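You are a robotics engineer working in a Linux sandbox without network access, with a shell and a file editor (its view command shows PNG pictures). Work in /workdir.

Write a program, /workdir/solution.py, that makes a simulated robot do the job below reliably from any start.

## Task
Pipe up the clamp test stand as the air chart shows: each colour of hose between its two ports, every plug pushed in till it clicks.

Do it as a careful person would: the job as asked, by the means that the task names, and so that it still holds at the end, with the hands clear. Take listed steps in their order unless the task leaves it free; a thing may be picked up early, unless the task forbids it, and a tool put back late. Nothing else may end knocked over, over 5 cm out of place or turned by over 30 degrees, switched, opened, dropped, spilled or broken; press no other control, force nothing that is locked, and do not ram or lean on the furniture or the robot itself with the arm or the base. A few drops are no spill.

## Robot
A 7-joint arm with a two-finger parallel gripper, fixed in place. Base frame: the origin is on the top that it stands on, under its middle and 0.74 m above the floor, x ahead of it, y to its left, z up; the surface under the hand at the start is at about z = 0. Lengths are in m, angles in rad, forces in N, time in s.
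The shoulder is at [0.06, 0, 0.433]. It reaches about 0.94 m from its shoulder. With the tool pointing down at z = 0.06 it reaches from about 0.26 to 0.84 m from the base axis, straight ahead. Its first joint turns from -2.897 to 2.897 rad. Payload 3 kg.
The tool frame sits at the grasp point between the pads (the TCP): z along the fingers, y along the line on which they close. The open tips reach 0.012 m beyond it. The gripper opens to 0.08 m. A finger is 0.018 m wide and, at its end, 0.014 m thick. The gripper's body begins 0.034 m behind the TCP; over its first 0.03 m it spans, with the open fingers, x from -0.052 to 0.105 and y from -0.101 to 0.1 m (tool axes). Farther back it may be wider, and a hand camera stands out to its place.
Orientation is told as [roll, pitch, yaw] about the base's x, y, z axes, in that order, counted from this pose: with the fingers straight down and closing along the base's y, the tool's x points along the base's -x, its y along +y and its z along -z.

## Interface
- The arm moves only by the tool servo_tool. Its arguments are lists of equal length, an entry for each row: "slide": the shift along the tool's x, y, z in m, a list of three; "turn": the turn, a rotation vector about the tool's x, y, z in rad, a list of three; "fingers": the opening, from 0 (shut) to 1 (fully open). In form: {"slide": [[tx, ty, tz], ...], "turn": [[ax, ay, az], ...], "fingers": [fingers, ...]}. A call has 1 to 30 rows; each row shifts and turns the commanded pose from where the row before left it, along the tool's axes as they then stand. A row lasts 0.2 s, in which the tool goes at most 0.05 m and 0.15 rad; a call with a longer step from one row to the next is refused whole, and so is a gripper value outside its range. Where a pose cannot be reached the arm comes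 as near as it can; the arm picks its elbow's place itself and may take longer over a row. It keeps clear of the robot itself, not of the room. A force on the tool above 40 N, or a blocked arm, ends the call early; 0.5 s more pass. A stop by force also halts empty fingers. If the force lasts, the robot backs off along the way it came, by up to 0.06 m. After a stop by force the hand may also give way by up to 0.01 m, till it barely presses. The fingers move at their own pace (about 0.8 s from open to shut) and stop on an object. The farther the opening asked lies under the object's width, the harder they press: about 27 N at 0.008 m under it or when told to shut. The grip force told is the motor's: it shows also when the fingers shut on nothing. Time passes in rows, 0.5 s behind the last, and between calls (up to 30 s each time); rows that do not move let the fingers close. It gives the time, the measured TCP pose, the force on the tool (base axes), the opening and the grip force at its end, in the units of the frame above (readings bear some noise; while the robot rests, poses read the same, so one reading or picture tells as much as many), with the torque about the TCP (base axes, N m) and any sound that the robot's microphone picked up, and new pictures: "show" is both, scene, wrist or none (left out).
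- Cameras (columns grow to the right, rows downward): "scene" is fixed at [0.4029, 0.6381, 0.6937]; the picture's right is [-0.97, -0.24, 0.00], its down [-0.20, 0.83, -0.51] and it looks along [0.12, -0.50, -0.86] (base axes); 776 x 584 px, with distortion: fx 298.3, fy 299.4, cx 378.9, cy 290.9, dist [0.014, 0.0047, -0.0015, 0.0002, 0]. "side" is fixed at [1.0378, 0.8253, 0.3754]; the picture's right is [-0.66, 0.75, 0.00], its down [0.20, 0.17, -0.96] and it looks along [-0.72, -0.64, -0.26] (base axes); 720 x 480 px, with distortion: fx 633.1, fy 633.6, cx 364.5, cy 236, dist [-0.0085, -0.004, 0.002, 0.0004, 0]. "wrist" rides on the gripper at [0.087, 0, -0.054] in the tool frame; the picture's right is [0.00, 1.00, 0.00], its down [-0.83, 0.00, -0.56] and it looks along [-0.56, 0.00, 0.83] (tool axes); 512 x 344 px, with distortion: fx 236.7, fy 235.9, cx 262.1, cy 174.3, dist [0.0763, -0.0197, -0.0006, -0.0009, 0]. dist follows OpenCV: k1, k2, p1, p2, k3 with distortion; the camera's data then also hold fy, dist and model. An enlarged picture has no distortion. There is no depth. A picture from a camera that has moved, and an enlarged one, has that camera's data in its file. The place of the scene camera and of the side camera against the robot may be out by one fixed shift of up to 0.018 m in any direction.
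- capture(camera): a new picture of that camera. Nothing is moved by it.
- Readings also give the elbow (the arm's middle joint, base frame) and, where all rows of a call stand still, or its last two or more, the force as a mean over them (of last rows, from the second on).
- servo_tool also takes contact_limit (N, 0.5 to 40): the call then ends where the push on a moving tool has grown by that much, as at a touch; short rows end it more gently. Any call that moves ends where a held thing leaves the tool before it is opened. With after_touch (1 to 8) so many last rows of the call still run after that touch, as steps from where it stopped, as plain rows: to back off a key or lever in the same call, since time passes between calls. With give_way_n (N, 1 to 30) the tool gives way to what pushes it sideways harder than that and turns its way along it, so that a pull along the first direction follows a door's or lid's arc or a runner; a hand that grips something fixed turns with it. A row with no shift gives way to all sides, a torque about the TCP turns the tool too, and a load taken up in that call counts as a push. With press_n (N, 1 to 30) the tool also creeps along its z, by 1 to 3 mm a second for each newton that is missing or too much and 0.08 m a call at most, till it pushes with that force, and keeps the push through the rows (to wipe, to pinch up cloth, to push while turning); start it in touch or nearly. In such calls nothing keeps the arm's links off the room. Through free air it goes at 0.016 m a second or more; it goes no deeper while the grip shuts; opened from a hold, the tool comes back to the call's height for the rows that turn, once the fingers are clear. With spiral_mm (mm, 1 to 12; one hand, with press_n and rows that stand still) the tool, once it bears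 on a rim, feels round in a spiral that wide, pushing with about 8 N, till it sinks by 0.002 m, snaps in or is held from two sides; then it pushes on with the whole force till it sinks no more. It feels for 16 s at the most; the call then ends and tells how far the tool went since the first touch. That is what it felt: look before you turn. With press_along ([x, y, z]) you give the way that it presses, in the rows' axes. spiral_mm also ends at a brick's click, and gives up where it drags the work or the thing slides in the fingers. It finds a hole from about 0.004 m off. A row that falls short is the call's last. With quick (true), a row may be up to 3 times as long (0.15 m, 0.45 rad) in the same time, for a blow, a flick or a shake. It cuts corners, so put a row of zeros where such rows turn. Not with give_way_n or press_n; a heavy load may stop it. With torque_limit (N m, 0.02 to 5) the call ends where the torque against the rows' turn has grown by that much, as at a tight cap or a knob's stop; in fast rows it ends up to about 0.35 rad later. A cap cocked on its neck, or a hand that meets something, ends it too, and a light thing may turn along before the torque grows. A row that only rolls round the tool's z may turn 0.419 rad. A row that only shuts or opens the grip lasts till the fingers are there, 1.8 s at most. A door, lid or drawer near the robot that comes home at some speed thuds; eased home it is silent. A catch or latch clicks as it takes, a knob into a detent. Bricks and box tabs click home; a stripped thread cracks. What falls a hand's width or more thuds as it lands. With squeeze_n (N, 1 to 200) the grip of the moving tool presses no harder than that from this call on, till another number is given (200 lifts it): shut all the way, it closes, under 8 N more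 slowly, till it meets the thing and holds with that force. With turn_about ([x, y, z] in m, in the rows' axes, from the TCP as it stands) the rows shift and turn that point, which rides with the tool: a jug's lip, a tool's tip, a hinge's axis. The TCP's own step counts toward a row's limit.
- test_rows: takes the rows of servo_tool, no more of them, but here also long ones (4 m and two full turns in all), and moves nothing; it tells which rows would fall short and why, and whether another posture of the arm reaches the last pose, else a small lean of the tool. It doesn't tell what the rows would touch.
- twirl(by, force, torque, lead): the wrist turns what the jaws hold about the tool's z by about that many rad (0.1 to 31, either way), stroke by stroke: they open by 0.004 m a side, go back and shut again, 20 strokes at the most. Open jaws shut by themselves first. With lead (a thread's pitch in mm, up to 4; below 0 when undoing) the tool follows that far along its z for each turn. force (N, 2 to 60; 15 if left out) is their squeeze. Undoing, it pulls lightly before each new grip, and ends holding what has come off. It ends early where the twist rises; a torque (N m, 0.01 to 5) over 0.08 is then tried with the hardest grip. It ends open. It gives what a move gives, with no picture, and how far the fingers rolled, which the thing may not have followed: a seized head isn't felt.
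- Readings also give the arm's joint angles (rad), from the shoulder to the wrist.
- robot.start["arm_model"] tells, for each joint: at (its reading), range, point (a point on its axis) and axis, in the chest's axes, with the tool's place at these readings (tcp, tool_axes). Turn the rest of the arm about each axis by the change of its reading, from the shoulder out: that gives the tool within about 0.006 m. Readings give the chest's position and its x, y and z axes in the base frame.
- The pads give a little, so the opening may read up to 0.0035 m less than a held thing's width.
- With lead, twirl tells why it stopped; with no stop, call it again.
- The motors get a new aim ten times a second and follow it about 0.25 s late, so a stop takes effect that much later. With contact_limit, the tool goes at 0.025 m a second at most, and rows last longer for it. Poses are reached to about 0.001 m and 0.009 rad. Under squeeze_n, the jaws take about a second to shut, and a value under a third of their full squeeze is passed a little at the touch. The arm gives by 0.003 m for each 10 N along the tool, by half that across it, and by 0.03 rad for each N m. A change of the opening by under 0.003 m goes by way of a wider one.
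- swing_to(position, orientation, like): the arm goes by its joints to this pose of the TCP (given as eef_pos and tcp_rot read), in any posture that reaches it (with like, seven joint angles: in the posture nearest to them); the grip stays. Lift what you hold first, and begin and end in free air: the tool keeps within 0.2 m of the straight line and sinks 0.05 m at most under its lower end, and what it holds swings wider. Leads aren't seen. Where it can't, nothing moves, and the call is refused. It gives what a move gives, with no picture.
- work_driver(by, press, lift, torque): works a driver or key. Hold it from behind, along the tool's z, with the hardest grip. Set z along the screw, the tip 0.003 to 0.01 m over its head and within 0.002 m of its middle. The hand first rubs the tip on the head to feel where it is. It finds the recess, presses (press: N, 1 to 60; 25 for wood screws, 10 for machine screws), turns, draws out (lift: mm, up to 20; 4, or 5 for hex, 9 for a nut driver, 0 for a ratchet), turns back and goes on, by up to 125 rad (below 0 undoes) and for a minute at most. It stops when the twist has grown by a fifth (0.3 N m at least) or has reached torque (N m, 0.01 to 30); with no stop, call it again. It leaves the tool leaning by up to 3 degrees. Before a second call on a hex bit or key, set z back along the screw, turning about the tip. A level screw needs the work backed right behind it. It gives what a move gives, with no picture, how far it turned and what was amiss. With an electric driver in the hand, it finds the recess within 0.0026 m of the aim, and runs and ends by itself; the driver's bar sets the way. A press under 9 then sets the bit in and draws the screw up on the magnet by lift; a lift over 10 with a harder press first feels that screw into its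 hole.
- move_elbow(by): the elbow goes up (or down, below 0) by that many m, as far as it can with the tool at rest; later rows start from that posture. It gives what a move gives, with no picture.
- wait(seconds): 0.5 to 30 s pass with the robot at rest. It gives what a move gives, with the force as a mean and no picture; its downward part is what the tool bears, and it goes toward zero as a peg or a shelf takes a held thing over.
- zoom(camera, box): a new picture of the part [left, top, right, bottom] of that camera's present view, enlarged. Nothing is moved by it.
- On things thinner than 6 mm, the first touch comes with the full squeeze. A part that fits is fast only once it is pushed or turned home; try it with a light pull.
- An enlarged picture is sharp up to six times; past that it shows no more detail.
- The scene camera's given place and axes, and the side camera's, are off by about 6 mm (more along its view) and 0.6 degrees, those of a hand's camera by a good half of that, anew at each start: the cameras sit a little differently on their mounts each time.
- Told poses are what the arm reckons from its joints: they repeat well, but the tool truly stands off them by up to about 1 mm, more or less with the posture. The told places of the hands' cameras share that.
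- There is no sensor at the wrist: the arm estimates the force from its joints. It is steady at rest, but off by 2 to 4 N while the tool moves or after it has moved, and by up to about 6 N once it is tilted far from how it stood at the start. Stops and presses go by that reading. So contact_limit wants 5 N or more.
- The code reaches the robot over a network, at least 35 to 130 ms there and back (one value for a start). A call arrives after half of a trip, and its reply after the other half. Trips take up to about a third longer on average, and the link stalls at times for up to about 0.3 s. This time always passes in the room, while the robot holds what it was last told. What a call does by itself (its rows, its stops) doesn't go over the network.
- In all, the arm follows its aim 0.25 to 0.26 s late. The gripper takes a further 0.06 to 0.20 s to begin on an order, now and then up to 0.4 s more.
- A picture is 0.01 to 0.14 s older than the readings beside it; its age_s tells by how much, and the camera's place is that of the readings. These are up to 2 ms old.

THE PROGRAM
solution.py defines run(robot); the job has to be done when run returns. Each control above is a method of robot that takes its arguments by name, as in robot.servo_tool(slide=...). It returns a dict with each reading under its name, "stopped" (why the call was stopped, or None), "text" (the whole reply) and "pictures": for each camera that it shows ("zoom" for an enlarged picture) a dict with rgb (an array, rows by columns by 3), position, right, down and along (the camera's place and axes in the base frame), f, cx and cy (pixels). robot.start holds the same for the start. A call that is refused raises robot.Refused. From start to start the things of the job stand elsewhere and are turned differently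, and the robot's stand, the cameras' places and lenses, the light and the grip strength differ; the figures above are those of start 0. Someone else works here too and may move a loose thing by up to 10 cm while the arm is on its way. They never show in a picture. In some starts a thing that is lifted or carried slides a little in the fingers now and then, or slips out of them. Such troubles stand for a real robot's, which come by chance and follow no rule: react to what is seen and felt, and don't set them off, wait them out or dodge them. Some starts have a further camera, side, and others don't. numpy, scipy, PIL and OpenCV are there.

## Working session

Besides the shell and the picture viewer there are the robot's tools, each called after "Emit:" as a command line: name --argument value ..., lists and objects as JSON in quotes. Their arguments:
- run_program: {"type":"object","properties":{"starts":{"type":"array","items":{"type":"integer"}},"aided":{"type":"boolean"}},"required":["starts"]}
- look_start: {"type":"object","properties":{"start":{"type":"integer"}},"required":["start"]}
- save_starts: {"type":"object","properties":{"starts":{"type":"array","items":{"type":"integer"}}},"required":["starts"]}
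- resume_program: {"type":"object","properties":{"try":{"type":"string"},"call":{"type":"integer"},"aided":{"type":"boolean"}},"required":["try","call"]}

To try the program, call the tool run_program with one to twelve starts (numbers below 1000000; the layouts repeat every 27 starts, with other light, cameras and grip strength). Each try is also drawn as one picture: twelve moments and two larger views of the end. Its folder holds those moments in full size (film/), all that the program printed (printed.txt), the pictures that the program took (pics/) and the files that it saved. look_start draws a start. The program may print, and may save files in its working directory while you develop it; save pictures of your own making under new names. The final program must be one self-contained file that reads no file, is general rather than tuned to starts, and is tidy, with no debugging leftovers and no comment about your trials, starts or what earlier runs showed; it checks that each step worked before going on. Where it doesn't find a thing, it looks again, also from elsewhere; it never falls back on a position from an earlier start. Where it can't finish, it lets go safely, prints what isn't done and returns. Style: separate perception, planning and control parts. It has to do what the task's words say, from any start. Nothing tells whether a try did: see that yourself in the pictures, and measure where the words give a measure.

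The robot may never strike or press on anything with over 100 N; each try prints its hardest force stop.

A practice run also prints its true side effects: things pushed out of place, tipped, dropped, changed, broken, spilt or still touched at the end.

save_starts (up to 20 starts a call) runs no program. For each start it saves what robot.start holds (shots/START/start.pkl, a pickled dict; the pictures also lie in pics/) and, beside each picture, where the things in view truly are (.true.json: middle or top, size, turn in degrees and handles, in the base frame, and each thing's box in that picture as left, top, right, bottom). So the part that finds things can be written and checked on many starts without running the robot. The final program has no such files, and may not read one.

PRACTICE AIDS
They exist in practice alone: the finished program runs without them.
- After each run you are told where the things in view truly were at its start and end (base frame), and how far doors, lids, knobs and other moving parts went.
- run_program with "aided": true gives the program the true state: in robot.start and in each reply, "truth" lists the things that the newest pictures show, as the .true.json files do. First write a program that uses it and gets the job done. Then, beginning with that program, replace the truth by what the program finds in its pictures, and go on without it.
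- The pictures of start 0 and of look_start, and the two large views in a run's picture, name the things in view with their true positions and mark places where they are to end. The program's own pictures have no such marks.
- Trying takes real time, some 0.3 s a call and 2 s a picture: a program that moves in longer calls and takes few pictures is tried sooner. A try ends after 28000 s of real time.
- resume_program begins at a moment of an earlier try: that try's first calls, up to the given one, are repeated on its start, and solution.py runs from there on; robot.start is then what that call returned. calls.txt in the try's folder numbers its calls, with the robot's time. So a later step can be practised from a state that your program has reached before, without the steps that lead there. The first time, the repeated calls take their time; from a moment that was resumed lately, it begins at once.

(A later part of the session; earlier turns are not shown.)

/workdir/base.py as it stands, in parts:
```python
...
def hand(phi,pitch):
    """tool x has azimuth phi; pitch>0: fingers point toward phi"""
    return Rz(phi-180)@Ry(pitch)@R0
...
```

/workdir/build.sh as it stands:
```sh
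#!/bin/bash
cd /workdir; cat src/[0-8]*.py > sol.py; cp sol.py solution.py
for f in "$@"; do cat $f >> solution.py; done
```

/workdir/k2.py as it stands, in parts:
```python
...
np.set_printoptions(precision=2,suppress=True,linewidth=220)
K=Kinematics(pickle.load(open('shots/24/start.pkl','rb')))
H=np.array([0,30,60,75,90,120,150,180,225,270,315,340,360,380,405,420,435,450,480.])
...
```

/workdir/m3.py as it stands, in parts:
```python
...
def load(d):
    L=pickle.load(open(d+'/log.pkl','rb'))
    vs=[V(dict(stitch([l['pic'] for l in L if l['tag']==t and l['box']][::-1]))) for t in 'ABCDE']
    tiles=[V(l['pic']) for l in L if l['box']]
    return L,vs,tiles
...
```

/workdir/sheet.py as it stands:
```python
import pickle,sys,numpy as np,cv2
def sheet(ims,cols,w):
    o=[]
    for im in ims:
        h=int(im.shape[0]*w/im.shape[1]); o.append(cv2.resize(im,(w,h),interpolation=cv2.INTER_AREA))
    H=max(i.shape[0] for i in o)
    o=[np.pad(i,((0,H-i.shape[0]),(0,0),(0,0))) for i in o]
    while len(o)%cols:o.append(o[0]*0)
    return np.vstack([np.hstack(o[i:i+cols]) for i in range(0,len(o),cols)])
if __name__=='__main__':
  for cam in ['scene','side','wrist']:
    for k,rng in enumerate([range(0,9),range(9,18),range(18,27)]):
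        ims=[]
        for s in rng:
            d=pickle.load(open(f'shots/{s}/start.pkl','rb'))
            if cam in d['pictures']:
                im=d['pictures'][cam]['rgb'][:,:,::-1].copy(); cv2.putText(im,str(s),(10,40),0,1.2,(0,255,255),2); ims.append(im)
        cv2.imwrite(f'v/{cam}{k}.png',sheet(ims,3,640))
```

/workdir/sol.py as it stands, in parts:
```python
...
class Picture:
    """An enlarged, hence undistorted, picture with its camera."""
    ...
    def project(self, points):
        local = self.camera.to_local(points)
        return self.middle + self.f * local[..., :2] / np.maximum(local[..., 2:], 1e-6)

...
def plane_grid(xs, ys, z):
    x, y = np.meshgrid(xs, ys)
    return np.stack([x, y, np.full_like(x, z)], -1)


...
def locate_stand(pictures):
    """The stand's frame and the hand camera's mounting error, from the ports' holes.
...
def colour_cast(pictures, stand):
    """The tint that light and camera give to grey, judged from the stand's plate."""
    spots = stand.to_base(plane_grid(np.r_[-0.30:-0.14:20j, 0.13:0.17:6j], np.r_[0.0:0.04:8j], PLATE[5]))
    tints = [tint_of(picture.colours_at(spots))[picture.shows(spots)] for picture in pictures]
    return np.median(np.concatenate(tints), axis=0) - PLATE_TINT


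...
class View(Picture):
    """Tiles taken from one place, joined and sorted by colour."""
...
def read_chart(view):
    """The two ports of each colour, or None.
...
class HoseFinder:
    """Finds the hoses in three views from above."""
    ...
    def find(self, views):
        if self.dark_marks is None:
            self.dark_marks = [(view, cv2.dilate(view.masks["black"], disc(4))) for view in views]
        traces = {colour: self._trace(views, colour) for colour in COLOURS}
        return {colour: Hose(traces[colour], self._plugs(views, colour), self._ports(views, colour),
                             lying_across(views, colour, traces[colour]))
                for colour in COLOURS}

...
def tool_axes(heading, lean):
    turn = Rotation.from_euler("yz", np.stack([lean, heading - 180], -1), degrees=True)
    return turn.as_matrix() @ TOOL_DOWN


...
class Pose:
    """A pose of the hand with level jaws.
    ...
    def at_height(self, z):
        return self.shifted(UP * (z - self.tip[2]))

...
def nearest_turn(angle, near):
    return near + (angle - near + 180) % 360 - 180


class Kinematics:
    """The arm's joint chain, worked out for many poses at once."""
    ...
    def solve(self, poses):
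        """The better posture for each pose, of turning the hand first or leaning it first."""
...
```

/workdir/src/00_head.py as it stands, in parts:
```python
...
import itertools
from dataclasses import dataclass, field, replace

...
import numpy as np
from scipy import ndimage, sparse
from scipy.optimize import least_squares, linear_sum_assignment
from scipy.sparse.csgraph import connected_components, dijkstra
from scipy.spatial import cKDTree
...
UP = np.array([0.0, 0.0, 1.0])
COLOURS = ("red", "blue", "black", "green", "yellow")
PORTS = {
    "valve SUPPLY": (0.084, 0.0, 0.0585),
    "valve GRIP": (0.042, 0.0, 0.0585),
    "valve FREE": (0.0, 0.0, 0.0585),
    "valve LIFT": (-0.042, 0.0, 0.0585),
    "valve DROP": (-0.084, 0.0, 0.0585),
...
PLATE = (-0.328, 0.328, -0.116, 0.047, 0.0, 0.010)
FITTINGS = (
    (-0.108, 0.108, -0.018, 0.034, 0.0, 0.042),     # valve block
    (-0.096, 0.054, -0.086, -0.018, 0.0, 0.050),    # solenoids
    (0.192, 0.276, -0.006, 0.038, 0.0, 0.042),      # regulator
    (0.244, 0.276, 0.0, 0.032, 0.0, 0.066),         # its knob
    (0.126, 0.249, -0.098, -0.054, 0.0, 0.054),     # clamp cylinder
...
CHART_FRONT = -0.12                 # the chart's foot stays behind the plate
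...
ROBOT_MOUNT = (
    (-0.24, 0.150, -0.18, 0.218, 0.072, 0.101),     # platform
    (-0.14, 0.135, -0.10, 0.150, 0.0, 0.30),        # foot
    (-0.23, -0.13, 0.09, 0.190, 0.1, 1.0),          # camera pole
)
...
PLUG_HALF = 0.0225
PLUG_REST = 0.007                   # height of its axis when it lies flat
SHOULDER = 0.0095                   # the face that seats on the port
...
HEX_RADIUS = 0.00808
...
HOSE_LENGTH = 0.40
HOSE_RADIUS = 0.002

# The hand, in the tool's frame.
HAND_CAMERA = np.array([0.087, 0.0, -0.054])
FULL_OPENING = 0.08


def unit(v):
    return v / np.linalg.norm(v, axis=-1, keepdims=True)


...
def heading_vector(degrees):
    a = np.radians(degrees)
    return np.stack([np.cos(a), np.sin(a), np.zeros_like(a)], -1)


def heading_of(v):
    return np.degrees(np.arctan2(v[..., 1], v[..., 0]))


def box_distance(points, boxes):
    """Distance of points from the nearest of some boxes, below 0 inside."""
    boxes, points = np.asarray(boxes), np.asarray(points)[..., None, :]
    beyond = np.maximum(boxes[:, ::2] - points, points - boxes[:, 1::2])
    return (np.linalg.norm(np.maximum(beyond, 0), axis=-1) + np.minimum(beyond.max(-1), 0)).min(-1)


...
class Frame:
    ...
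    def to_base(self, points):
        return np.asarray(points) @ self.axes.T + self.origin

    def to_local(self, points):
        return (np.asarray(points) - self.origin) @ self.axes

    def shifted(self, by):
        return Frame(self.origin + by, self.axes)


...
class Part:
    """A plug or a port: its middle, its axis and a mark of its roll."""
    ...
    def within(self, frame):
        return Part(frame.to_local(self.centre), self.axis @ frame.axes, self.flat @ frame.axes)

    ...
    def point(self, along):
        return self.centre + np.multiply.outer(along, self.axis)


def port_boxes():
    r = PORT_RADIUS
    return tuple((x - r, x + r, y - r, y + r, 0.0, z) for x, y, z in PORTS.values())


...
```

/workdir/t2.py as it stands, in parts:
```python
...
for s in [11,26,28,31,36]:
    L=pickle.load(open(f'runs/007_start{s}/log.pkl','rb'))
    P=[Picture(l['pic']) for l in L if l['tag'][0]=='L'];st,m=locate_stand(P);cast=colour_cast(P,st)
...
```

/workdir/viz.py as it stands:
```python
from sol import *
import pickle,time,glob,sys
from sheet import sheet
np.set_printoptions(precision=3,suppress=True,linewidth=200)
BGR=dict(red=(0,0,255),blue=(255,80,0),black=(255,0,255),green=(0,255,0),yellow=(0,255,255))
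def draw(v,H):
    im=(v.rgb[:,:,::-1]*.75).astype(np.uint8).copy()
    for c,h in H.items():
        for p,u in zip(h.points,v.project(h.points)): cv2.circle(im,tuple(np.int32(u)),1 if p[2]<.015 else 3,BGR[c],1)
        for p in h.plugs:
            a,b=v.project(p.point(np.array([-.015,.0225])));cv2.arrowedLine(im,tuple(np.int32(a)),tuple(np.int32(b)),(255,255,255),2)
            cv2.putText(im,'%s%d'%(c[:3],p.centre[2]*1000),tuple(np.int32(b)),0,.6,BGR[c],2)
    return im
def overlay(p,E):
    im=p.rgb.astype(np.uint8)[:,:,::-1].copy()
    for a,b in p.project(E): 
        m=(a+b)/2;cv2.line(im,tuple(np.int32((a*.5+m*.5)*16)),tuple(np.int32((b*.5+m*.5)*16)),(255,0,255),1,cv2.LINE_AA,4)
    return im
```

```bash
cd /workdir && python - <<'E'
s=open('src/00_head.py').read()
s=s.replace('''# The hand, in the tool's frame.
HAND_CAMERA = np.array([0.087, 0.0, -0.054])
FULL_OPENING = 0.08
''','''# The hand, in the tool's frame.  Its blocks run between two rectangles (x from, to, y from, to, z).
HAND_CAMERA = np.array([0.087, 0.0, -0.054])
FULL_OPENING = 0.08
HAND_BLOCKS = (
    ((-0.018, 0.018, -0.101, 0.101, -0.034), (-0.028, 0.028, -0.101, 0.101, -0.107)),   # body
    ((-0.052, -0.030, -0.016, 0.016, -0.045), (-0.052, -0.030, -0.016, 0.016, -0.081)),  # cable box
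    ((0.094, 0.096, -0.012, 0.012, -0.049), (0.074, 0.108, -0.012, 0.012, -0.066)),     # camera
    ((0.074, 0.108, -0.012, 0.012, -0.066), (0.020, 0.070, -0.012, 0.012, -0.100)),     # its stalk
    ((-0.044, 0.044, -0.044, 0.044, -0.107), (-0.044, 0.044, -0.044, 0.044, -0.160)),   # wrist
)
''')
open('src/00_head.py','w').write(s)
E
cat > src/22_plan.py <<'E'
# ---- room for the hand ------------------------------------------------------

def block_surface(near, far, spacing):
    """Points on the faces of a block of the hand."""
    nx, ny, nz = (int(abs(size) / spacing) + 2 for size in (far[1] - far[0], far[3] - far[2], far[4] - near[4]))
    grid = np.array([plane_grid(np.linspace(x0, x1, nx), np.linspace(y0, y1, ny), z)
                     for x0, x1, y0, y1, z in np.linspace(near, far, nz)])
    outside = np.ones(grid.shape[:3], bool)
    outside[1:-1, 1:-1, 1:-1] = False
    return grid[outside]


@lru_cache
def finger_shape(opening):
    """All that the fingers sweep as they close from an opening on a plug."""
    finger = block_surface((-0.009, 0.009, 0.006, opening / 2 + 0.014, 0.012),
                           (-0.011, 0.011, 0.006, opening / 2 + 0.029, -0.034), 0.003)
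    return cKDTree(np.concatenate([finger, finger * (1, -1, 1)]))


BODY_SHAPE = cKDTree(np.concatenate([block_surface(*block, 0.006) for block in HAND_BLOCKS]))


class Room:
    """What stands and lies in the way of the hand when it handles one hose."""

    def __init__(self, stand, hoses, colour):
        self.stand = stand
        self.filled = set().union(*(hose.ports for hose in hoses.values()))
        self.strands = np.concatenate([hose.points for other, hose in hoses.items() if other != colour])
        plugs = [plug.point(np.array([-0.015, -0.005, 0.005, 0.014]))
                 for other, hose in hoses.items() if other != colour for plug in hose.plugs]
        self.plugs = np.reshape(plugs, (-1, 3))

    def _gap(self, points, spared):
        boxes = [box[:5] + (box[5] + 0.04 * (port in self.filled),)
                 for port, box in zip(PORTS, port_boxes()) if port != spared]
        local = self.stand.to_local(points)
        low = points[:, 2] < 0.125
        return min(points[:, 2].min(), 0.9 * (local[:, 1] - CHART_FRONT + 0.45 * local[:, 2]).min(),
                   box_distance(local[low], [PLATE, *FITTINGS, *boxes]).min(initial=0.03),
                   box_distance(points, ROBOT_MOUNT).min() - 0.003)

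    def gaps(self, pose, opening, spared=None):
        """How far the fingers, and the rest of the hand, stay from all fixed things."""
        frame = pose.frame
        return np.array([self._gap(frame.to_base(shape.data), spared)
                         for shape in (finger_shape(opening), BODY_SHAPE)])

    def crowding(self, pose, opening):
        """0 with all other hoses and plugs well clear, 1 or more where the hand would touch one."""
        def overlap(shape, points, radius):
            gap = shape.query(pose.frame.to_local(points), distance_upper_bound=0.02)[0].min(initial=1.0)
            return np.clip((radius + 0.004 - gap) / 0.004, 0, 1.3)

        fingers = finger_shape(opening)
        return (overlap(fingers, self.strands, HOSE_RADIUS) ** 2 + 0.2 * overlap(BODY_SHAPE, self.strands, 0.004)
                + overlap(fingers, self.plugs, HEX_RADIUS) ** 2 + overlap(BODY_SHAPE, self.plugs, 0.006) ** 2)

    def elbow_room(self, place):
        """Distance from a place to the nearest other hose or plug."""
        return np.linalg.norm(np.concatenate([self.strands, self.plugs]) - place, axis=1).min(initial=1.0)

    def raised_clear(self, pose):
        while np.any(self.gaps(pose, PICK_OPENING) < (0.004, 0.008)) and pose.tip[2] < 0.4:
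            pose = pose.shifted(UP * 0.005)
        return pose


# ---- choices ----------------------------------------------------------------

PICK_OPENING = 0.026
RELEASE_OPENING = 0.022
GRIP_BEHIND = 0.008         # the hand holds a plug this far behind its middle
WHOLE_LENGTH = HOSE_LENGTH + 2 * PLUG_HALF      # from one plug's tail to the other's nose
TETHER = 0.30               # a free plug is dragged along once it is this far from the other's port
CARRY_HEIGHT = 0.24


@dataclass
class Grasp:
    """A way to take hold: of a plug, or else of the hose, to lay it out afresh."""
    cost: float
    colour: str
    pose: Pose
    plug: Part = None
    tail: float = 0.03          # length from the fingers to the nose of the plug that is moved
    backward: bool = False      # the camera is on the side away from that plug


def shortfall(value, wanted):
    return np.clip(1 - value / wanted, 0, None) ** 2


def grasp_pose(plug, heading, lean, rise):
    tilt = np.degrees(np.arcsin(plug.axis[2]))
    above = np.cross(plug.axis, heading_vector(heading + 90.0))
    pose = Pose(plug.point(-GRIP_BEHIND) + rise * above, heading, lean + tilt)
    return pose.at_height(max(pose.tip[2], tip_drop(pose.lean) + 0.001))


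def tip_drop(lean):
    """How far the fingers' lowest corner is under the grasp point."""
    return 0.012 * np.cos(np.radians(lean)) + 0.009 * abs(np.sin(np.radians(lean)))


def windings(heading):
    """The values of a heading that the wrist may be wound to."""
    return [value for value in heading % 360 + np.array([0.0, 360.0]) if value < 470]


def lengths_along(points, start):
    """Length of hose from the point nearest to `start` to each of its points."""
    gaps = np.linalg.norm(points[:, None] - points, axis=2)
    links = np.maximum(gaps * (gaps < 0.012), minimum_spanning_tree(gaps).toarray())
    offsets = np.linalg.norm(points - start, axis=1)
    return dijkstra(links, directed=False, indices=offsets.argmin()) + offsets.min()


class Planner:
    """Chooses grasps, places and poses for the hoses as they were last seen."""

    def __init__(self, kinematics, stand, hoses):
        self.kinematics, self.stand, self.hoses = kinematics, stand, hoses
        self.rooms = {colour: Room(stand, hoses, colour) for colour in COLOURS}

    def port(self, name):
        return self.stand.to_base(PORTS[name])

    def _reachable(self, grasps):
        """The grasps that the arm can take, dearer near its limits."""
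        if not grasps:
            return []
        margins = self.kinematics.solve([grasp.pose for grasp in grasps])[1]
        return [replace(grasp, cost=grasp.cost + 1.5 * shortfall(margin, 0.3))
                for grasp, margin in zip(grasps, margins) if margin > 0.06]

    def plug_grasps(self, colour, plug):
        room, grasps = self.rooms[colour], []
        for heading, lean, rise in itertools.product(windings(heading_of(plug.axis)), (45, 41, 37), (0.009, 0.012)):
            pose = grasp_pose(plug, heading, lean, rise)
            fingers, body = room.gaps(pose, PICK_OPENING)
            if fingers > 0.0003 and body > 0.003:
                cost = (3 * room.crowding(pose, PICK_OPENING) + 2 * shortfall(body, 0.009)
                        + 0.15 * (45 - lean) + 250 * (rise - 0.009))
                grasps.append(Grasp(cost, colour, pose, plug))
        return self._reachable(grasps)

    def roots(self, colour):
        """Where the hose is fast, or else both of its ends."""
        hose = self.hoses[colour]
        if hose.ports:
            return [self.port(min(hose.ports)) + UP * (SHOULDER + PLUG_HALF)]
        end = hose.points[lengths_along(hose.points, hose.points[0]).argmax()]
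        return [end, hose.points[lengths_along(hose.points, end).argmax()]]

    def pinches(self, colour):
        """Ways to take the hose itself, the nearer to a free end the better."""
        room, points, grasps = self.rooms[colour], self.hoses[colour].points, []
        for root in self.roots(colour) if len(points) else []:
            lengths = lengths_along(points, root)
            for k in np.unique(lengths // 0.018, return_index=True)[1]:
                near = np.linalg.norm(points - points[k], axis=1) < 0.012
                way = unit((lengths[near] - lengths[near].mean()) @ points[near] + 1e-12)
                tail = max(WHOLE_LENGTH, min(lengths.max(), 0.44) + 0.035) - lengths[k]
                if near.sum() < 5 or abs(way[2]) > 0.75 or not 0.02 < tail < 0.34:
                    continue
                for turn, lean in itertools.product((-30, 0, 30, 150, 180, 210), (0, 25)):
                    pose = Pose(points[near].mean(0) + UP * (tip_drop(lean) - 0.001),
                                nearest_turn(heading_of(way) + turn, 275), lean)
                    if np.all(room.gaps(pose, PICK_OPENING) > (0.0003, 0.005)):
                        cost = (3 + 8 * tail + 3 * room.crowding(pose, PICK_OPENING)
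                                + 0.01 * lean + 0.5 * (turn % 180 > 0))
                        grasps.append(Grasp(cost, colour, pose, None, tail, turn > 90))
        return self._reachable(grasps)

    def landing(self, colour, anchor):
        """A plug lying on the open bench, easy to take, its hose leading to the anchor."""
        room, grasps = self.rooms[colour], []
        for local in plane_grid(np.r_[-0.30:0.36:0.025], np.r_[0.11:0.215:0.0125], PLUG_REST).reshape(-1, 3):
            place = self.stand.to_base(local)
            distance = np.linalg.norm((place - anchor)[:2])
            plug = Part(place, heading_vector(heading_of(place - anchor)), UP)
            for heading in windings(heading_of(plug.axis)) if 0.17 < distance < TETHER - 0.015 else []:
                pose = grasp_pose(plug, heading, 45, 0.009)
                skewed = [replace(pose, heading=heading + skew).shifted(-0.015 * self.stand.axes[:, 1])
                          for skew in (-20, 20)]
                cost = (3 * shortfall(room.elbow_room(place), 0.045) + 4 * abs(local[1] - 0.16)
                        + 3 * abs(distance - 0.26)
                        + sum(2 * shortfall(room.gaps(other, PICK_OPENING)[1], 0.008) for other in skewed))
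                grasps.append(Grasp(cost, colour, pose, plug))
        return min(self._reachable(grasps), key=lambda grasp: grasp.cost, default=None)

    def stays_in_reach(self, colour, plug, port):
        """Whether a free plug can still be taken once the other one is in its port."""
        near = np.linalg.norm((plug.centre - self.port(port))[:2]) < TETHER + 0.02
        return near and any(grasp.cost < 1.0 for grasp in self.plug_grasps(colour, plug))

    def insertion(self, colour, held, port, from_heading):
        """The hand's pose with the held plug home in the port, or None."""
        room, options = self.rooms[colour], []
        poses = [seat_pose(held, self.port(port), heading) for heading in np.r_[40:200:4.0, 340:490:4.0]]
        for pose, margin in zip(poses, self.kinematics.solve(poses)[1]):
            if margin > 0.06:
                gap = min(room.gaps(other, RELEASE_OPENING, port).min()
                          for other in (pose.shifted(UP * -0.002), withdrawn(pose, 0.015), withdrawn(pose, 0.03)))
                cost = (5 * shortfall(gap, 0.012) + 2 * shortfall(margin, 0.3)
                        + 1.5 * room.crowding(pose, RELEASE_OPENING) + abs(pose.heading - from_heading) / 400
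                        + abs(nearest_turn(pose.heading, 90) - 90) / 200)
                options += [(cost, pose)] * int(gap > 0.002)
        return min(options, key=lambda option: option[0], default=(0, None))[1]

    def aloft(self, place, heading, height):
        """An easy pose with the fingers down, over the bench before the stand and near a place."""
        local = self.stand.to_local(place)
        tip = self.stand.to_base([local[0], np.clip(local[1], 0.07, 0.19), height])
        shoulder = self.kinematics.points[0]
        span = np.array([0.36 if height < 0.4 else 0.28, 0.68])
        tip[0] = np.clip(tip[0], *(shoulder[0] + np.sqrt(np.maximum(span ** 2 - tip[1] ** 2, 0.01))))
        side = heading_of(tip - shoulder)
        return Pose(tip, np.clip(heading, side + 85, side + 365), 0.0)


def seat_pose(held, port, heading):
    lean = -np.degrees(np.arctan2(held.axis[0], held.axis[2]))
    return Pose(port + UP * SHOULDER - tool_axes(heading, lean) @ held.centre, heading, lean)


def withdrawn(pose, by):
    return pose.shifted(-by * pose.frame.axes[:, 2])


E
sed -i 's/import connected_components, dijkstra/import connected_components, dijkstra, minimum_spanning_tree/; s/^from dataclasses import dataclass, field, replace/from dataclasses import dataclass, replace\nfrom functools import lru_cache/; s/import ndimage, sparse/import ndimage/' src/00_head.py; ./build.sh
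cat > t4.py <<'E'
from viz import *
K=Kinematics(pickle.load(open('shots/24/start.pkl','rb')))
for s in [11,26,28,31,36]:
    L=pickle.load(open(f'runs/007_start{s}/log.pkl','rb'))
    P=[Picture(l['pic']) for l in L if l['tag'][0]=='L'];st,m=locate_stand(P);cast=colour_cast(P,st)
    V={t:View([Picture(l['pic'],m) for l in L if l['tag']==t],cast) for t in ['C','V1','V2','V3']};pip=read_chart(V['C'])
    H=HoseFinder(st).find([V['V1'],V['V2'],V['V3']]);pl=Planner(K,st,H);print(s,st.origin)
    for c in COLOURS:
        t=time.time();o=[]
        for p in H[c].plugs:
            g=min(pl.plug_grasps(c,p),key=lambda g:g.cost,default=None);o.append(g and '%.1f h%d l%d'%(g.cost,g.pose.heading,g.pose.lean))
        t1=time.time()-t
        if s in(11,28):
          g=min(pl.pinches(c),key=lambda g:g.cost);t2=time.time()-t
          l=pl.landing(c,pl.port(pip[c][1]));t3=time.time()-t
          print('  ',c,o,'pinch %.1f %.2f'%(g.cost,g.tail),'land %.1f'%l.cost,st.to_local(l.plug.centre)[:2],int(l.pose.heading),'%.1f %.1f %.1f'%(t1,t2,t3))
        else: print('  ',c,o)
    if s in(11,28):
      for filled in [set(),set(PORTS)]:
        pl.rooms['red'].filled=filled
        for port in PORTS:
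            o=[]
            for lean in (45,37):
                p=Part(np.array([0,0,.007]),heading_vector(0.),UP);h=p.within(grasp_pose(p,0.,lean,.009).frame)
                q=pl.insertion('red',h,port,180);o.append(q and (int(q.heading),pl.rooms['red'].gaps(q,.022,port),K.solve([q])[1]))
            print('    ',len(filled),port,o)
E
python t4.py | sed 's/array//g'
```

```text
11 [0.479 0.126 0.   ]
   red [None, '4.2 h171 l45'] pinch 3.7 0.09 land 0.3 [0.325 0.197] 59 0.2 5.2 8.3
   blue ['0.0 h174 l45', None] pinch 3.9 0.08 land 0.7 [0.15 0.16] 88 0.2 4.6 8.3
   black ['4.8 h192 l41', '0.0 h9 l45'] pinch 3.4 0.04 land 0.1 [0.175 0.172] 102 0.3 5.4 8.4
   green [None, '0.7 h363 l45'] pinch 3.3 0.04 land 0.2 [-0.05   0.185] 67 0.2 4.8 8.9
   yellow [None, '0.2 h369 l45'] pinch 3.6 0.04 land 1.4 [-0.175  0.185] 74 0.2 4.4 8.1
     0 valve SUPPLY [(148, ([0.013, 0.014]), ([0.249])), (148, ([0.013, 0.011]), ([0.264]))]
     0 valve GRIP [(144, ([0.011, 0.021]), ([0.31])), (144, ([0.012, 0.017]), ([0.364]))]
     0 valve FREE [(144, ([0.011, 0.021]), ([0.271])), (144, ([0.012, 0.017]), ([0.382]))]
     0 valve LIFT [(140, ([0.011, 0.017]), ([0.517])), (144, ([0.012, 0.013]), ([0.389]))]
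     0 valve DROP [(112, ([0.013, 0.03 ]), ([0.495])), (112, ([0.013, 0.029]), ([0.368]))]
     0 regulator AIR [(136, ([0.013, 0.03 ]), ([0.421])), (132, ([0.013, 0.029]), ([0.287]))]
     0 clamp CLOSE [(92, ([0.019, 0.023]), ([0.352])), (92, ([0.02 , 0.018]), ([0.264]))]
     0 clamp OPEN [(152, ([0.005, 0.009]), ([0.221])), (152, ([0.005, 0.006]), ([0.146]))]
     0 pin unit UP [(92, ([0.019, 0.03 ]), ([0.366])), (96, ([0.02, 0.03]), ([0.296]))]
     0 pin unit DOWN [(420, ([0.019, 0.016]), ([0.381])), (420, ([0.02 , 0.015]), ([0.451]))]
     10 valve SUPPLY [(404, ([0.012, 0.014]), ([0.456])), (392, ([0.017, 0.009]), ([0.499]))]
     10 valve GRIP [None, None]
     10 valve FREE [None, None]
     10 valve LIFT [None, None]
     10 valve DROP [(128, ([0.01 , 0.013]), ([0.427])), (132, ([0.011, 0.012]), ([0.392]))]
     10 regulator AIR [(140, ([0.014, 0.013]), ([0.422])), (112, ([0.009, 0.008]), ([0.29]))]
     10 clamp CLOSE [(92, ([0.019, 0.02 ]), ([0.352])), (92, ([0.02 , 0.012]), ([0.264]))]
     10 clamp OPEN [(152, ([0.005, 0.004]), ([0.221])), None]
     10 pin unit UP [(76, ([0.019, 0.012]), ([0.244])), (76, ([0.02 , 0.005]), ([0.178]))]
     10 pin unit DOWN [(388, ([0.019, 0.004]), ([0.422])), None]
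26 [0.479 0.177 0.   ]
   red [None, None]
   blue ['0.0 h177 l45', None]
   black ['0.0 h185 l45', '0.0 h363 l45']
   green ['0.0 h360 l45', '0.0 h174 l45']
   yellow ['2.9 h356 l37', None]
28 [0.429 0.177 0.   ]
   red [None, '0.4 h180 l45'] pinch 3.3 0.04 land 0.2 [0.35  0.172] 50 0.2 4.2 7.1
   blue [None, None] pinch 4.0 0.10 land 0.5 [0.05  0.172] 109 0.1 4.3 7.9
   black ['0.0 h347 l45', '0.0 h168 l45'] pinch 3.2 0.03 land 0.0 [0.35 0.16] 64 0.2 4.6 8.3
   green ['3.5 h366 l45', '0.0 h180 l45'] pinch 4.0 0.10 land 0.1 [-0.2    0.172] 101 0.3 3.2 7.5
   yellow [None, None] pinch 3.8 0.04 land 2.1 [-0.225  0.21 ] 86 0.1 4.5 8.4
     0 valve SUPPLY [(148, ([0.013, 0.014]), ([0.461])), (148, ([0.013, 0.011]), ([0.338]))]
     0 valve GRIP [(144, ([0.011, 0.021]), ([0.492])), (144, ([0.012, 0.018]), ([0.345]))]
     0 valve FREE [(144, ([0.011, 0.021]), ([0.507])), (144, ([0.012, 0.018]), ([0.364]))]
     0 valve LIFT [(144, ([0.011, 0.018]), ([0.452])), (144, ([0.012, 0.012]), ([0.39]))]
     0 valve DROP [(112, ([0.013, 0.03 ]), ([0.362])), (116, ([0.014, 0.029]), ([0.29]))]
     0 regulator AIR [(136, ([0.013, 0.03 ]), ([0.428])), (132, ([0.013, 0.029]), ([0.301]))]
     0 clamp CLOSE [(92, ([0.019, 0.023]), ([0.326])), (92, ([0.02 , 0.019]), ([0.242]))]
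     0 clamp OPEN [(152, ([0.005, 0.009]), ([0.228])), (152, ([0.005, 0.007]), ([0.178]))]
     0 pin unit UP [(104, ([0.019, 0.013]), ([0.298])), (100, ([0.02 , 0.013]), ([0.193]))]
     0 pin unit DOWN [(392, ([0.016, 0.013]), ([0.371])), (392, ([0.016, 0.013]), ([0.447]))]
     10 valve SUPPLY [(404, ([0.012, 0.014]), ([0.527])), (392, ([0.017, 0.008]), ([0.574]))]
     10 valve GRIP [None, None]
     10 valve FREE [None, None]
     10 valve LIFT [None, None]
     10 valve DROP [(128, ([0.01 , 0.014]), ([0.418])), (132, ([0.011, 0.012]), ([0.427]))]
     10 regulator AIR [(144, ([0.015, 0.014]), ([0.433])), (112, ([0.009, 0.008]), ([0.27]))]
     10 clamp CLOSE [(92, ([0.019, 0.02 ]), ([0.326])), (92, ([0.02 , 0.012]), ([0.242]))]
     10 clamp OPEN [(152, ([0.005, 0.004]), ([0.228])), None]
     10 pin unit UP [(432, ([0.019, 0.014]), ([0.438])), (436, ([0.02 , 0.005]), ([0.514]))]
     10 pin unit DOWN [(388, ([0.017, 0.004]), ([0.366])), None]
31 [0.479 0.177 0.   ]
   red ['1.7 h14 l41', '9.0 h180 l45']
   blue [None, '1.6 h177 l45']
   black ['0.7 h356 l41', '3.5 h180 l45']
   green ['1.3 h12 l41', None]
   yellow ['0.8 h363 l45', None]
36 [0.479 0.127 0.   ]
   red ['5.7 h21 l41', '0.0 h197 l45']
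   blue [None, '2.1 h177 l37']
   black ['4.8 h185 l45', '0.0 h366 l45']
   green ['6.4 h6 l41', None]
   yellow ['0.6 h0 l41', '1.0 h188 l45']
```

```bash
cd /workdir && cat > t5.py <<'E'
from viz import *
import itertools
def boxes(v,st,B,k=1):
    im=cv2.resize(np.clip((v.rgb[:,:,::-1]/255)**.6*255,0,255).astype(np.uint8),None,fx=k,fy=k,interpolation=cv2.INTER_CUBIC)
    for b in B:
        C=np.array(list(itertools.product(b[0:2],b[2:4],(max(b[4],.01),b[5]))));U=(v.project(st.to_base(C))+.5)*k-.5
        for i in range(8):
            for d in(1,2,4):
                if i&d==0:cv2.line(im,tuple(np.int32(U[i])),tuple(np.int32(U[i|d])),(0,255,0) if i&1 else (0,0,255),1)
    return im
if __name__=='__main__':
  ims=[]
  L=pickle.load(open(f'runs/007_start11/log.pkl','rb'))
  P=[Picture(l['pic']) for l in L if l['tag'][0]=='L'];st,m=locate_stand(P);cast=colour_cast(P,st)
  L+=[dict(l,tag='o'+l['tag']) for l in pickle.load(open(f'runs/006_start11/log.pkl','rb')) if l['box']]
  for t in ['L2','L3','V3','oC','C','V2']:
    v=View([Picture(l['pic'],m) for l in L if l['tag']==t],cast);k=3
    im=boxes(v,st,FITTINGS[4:7],k);u=v.project(st.to_base([.26,-.075,.06]))*k
    ims.append(cv2.getRectSubPix(im,(620,560),tuple(u)))
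  cv2.imwrite('v/a.png',sheet(ims,3,620))
E
python t5.py
```

```text
(no output)
```

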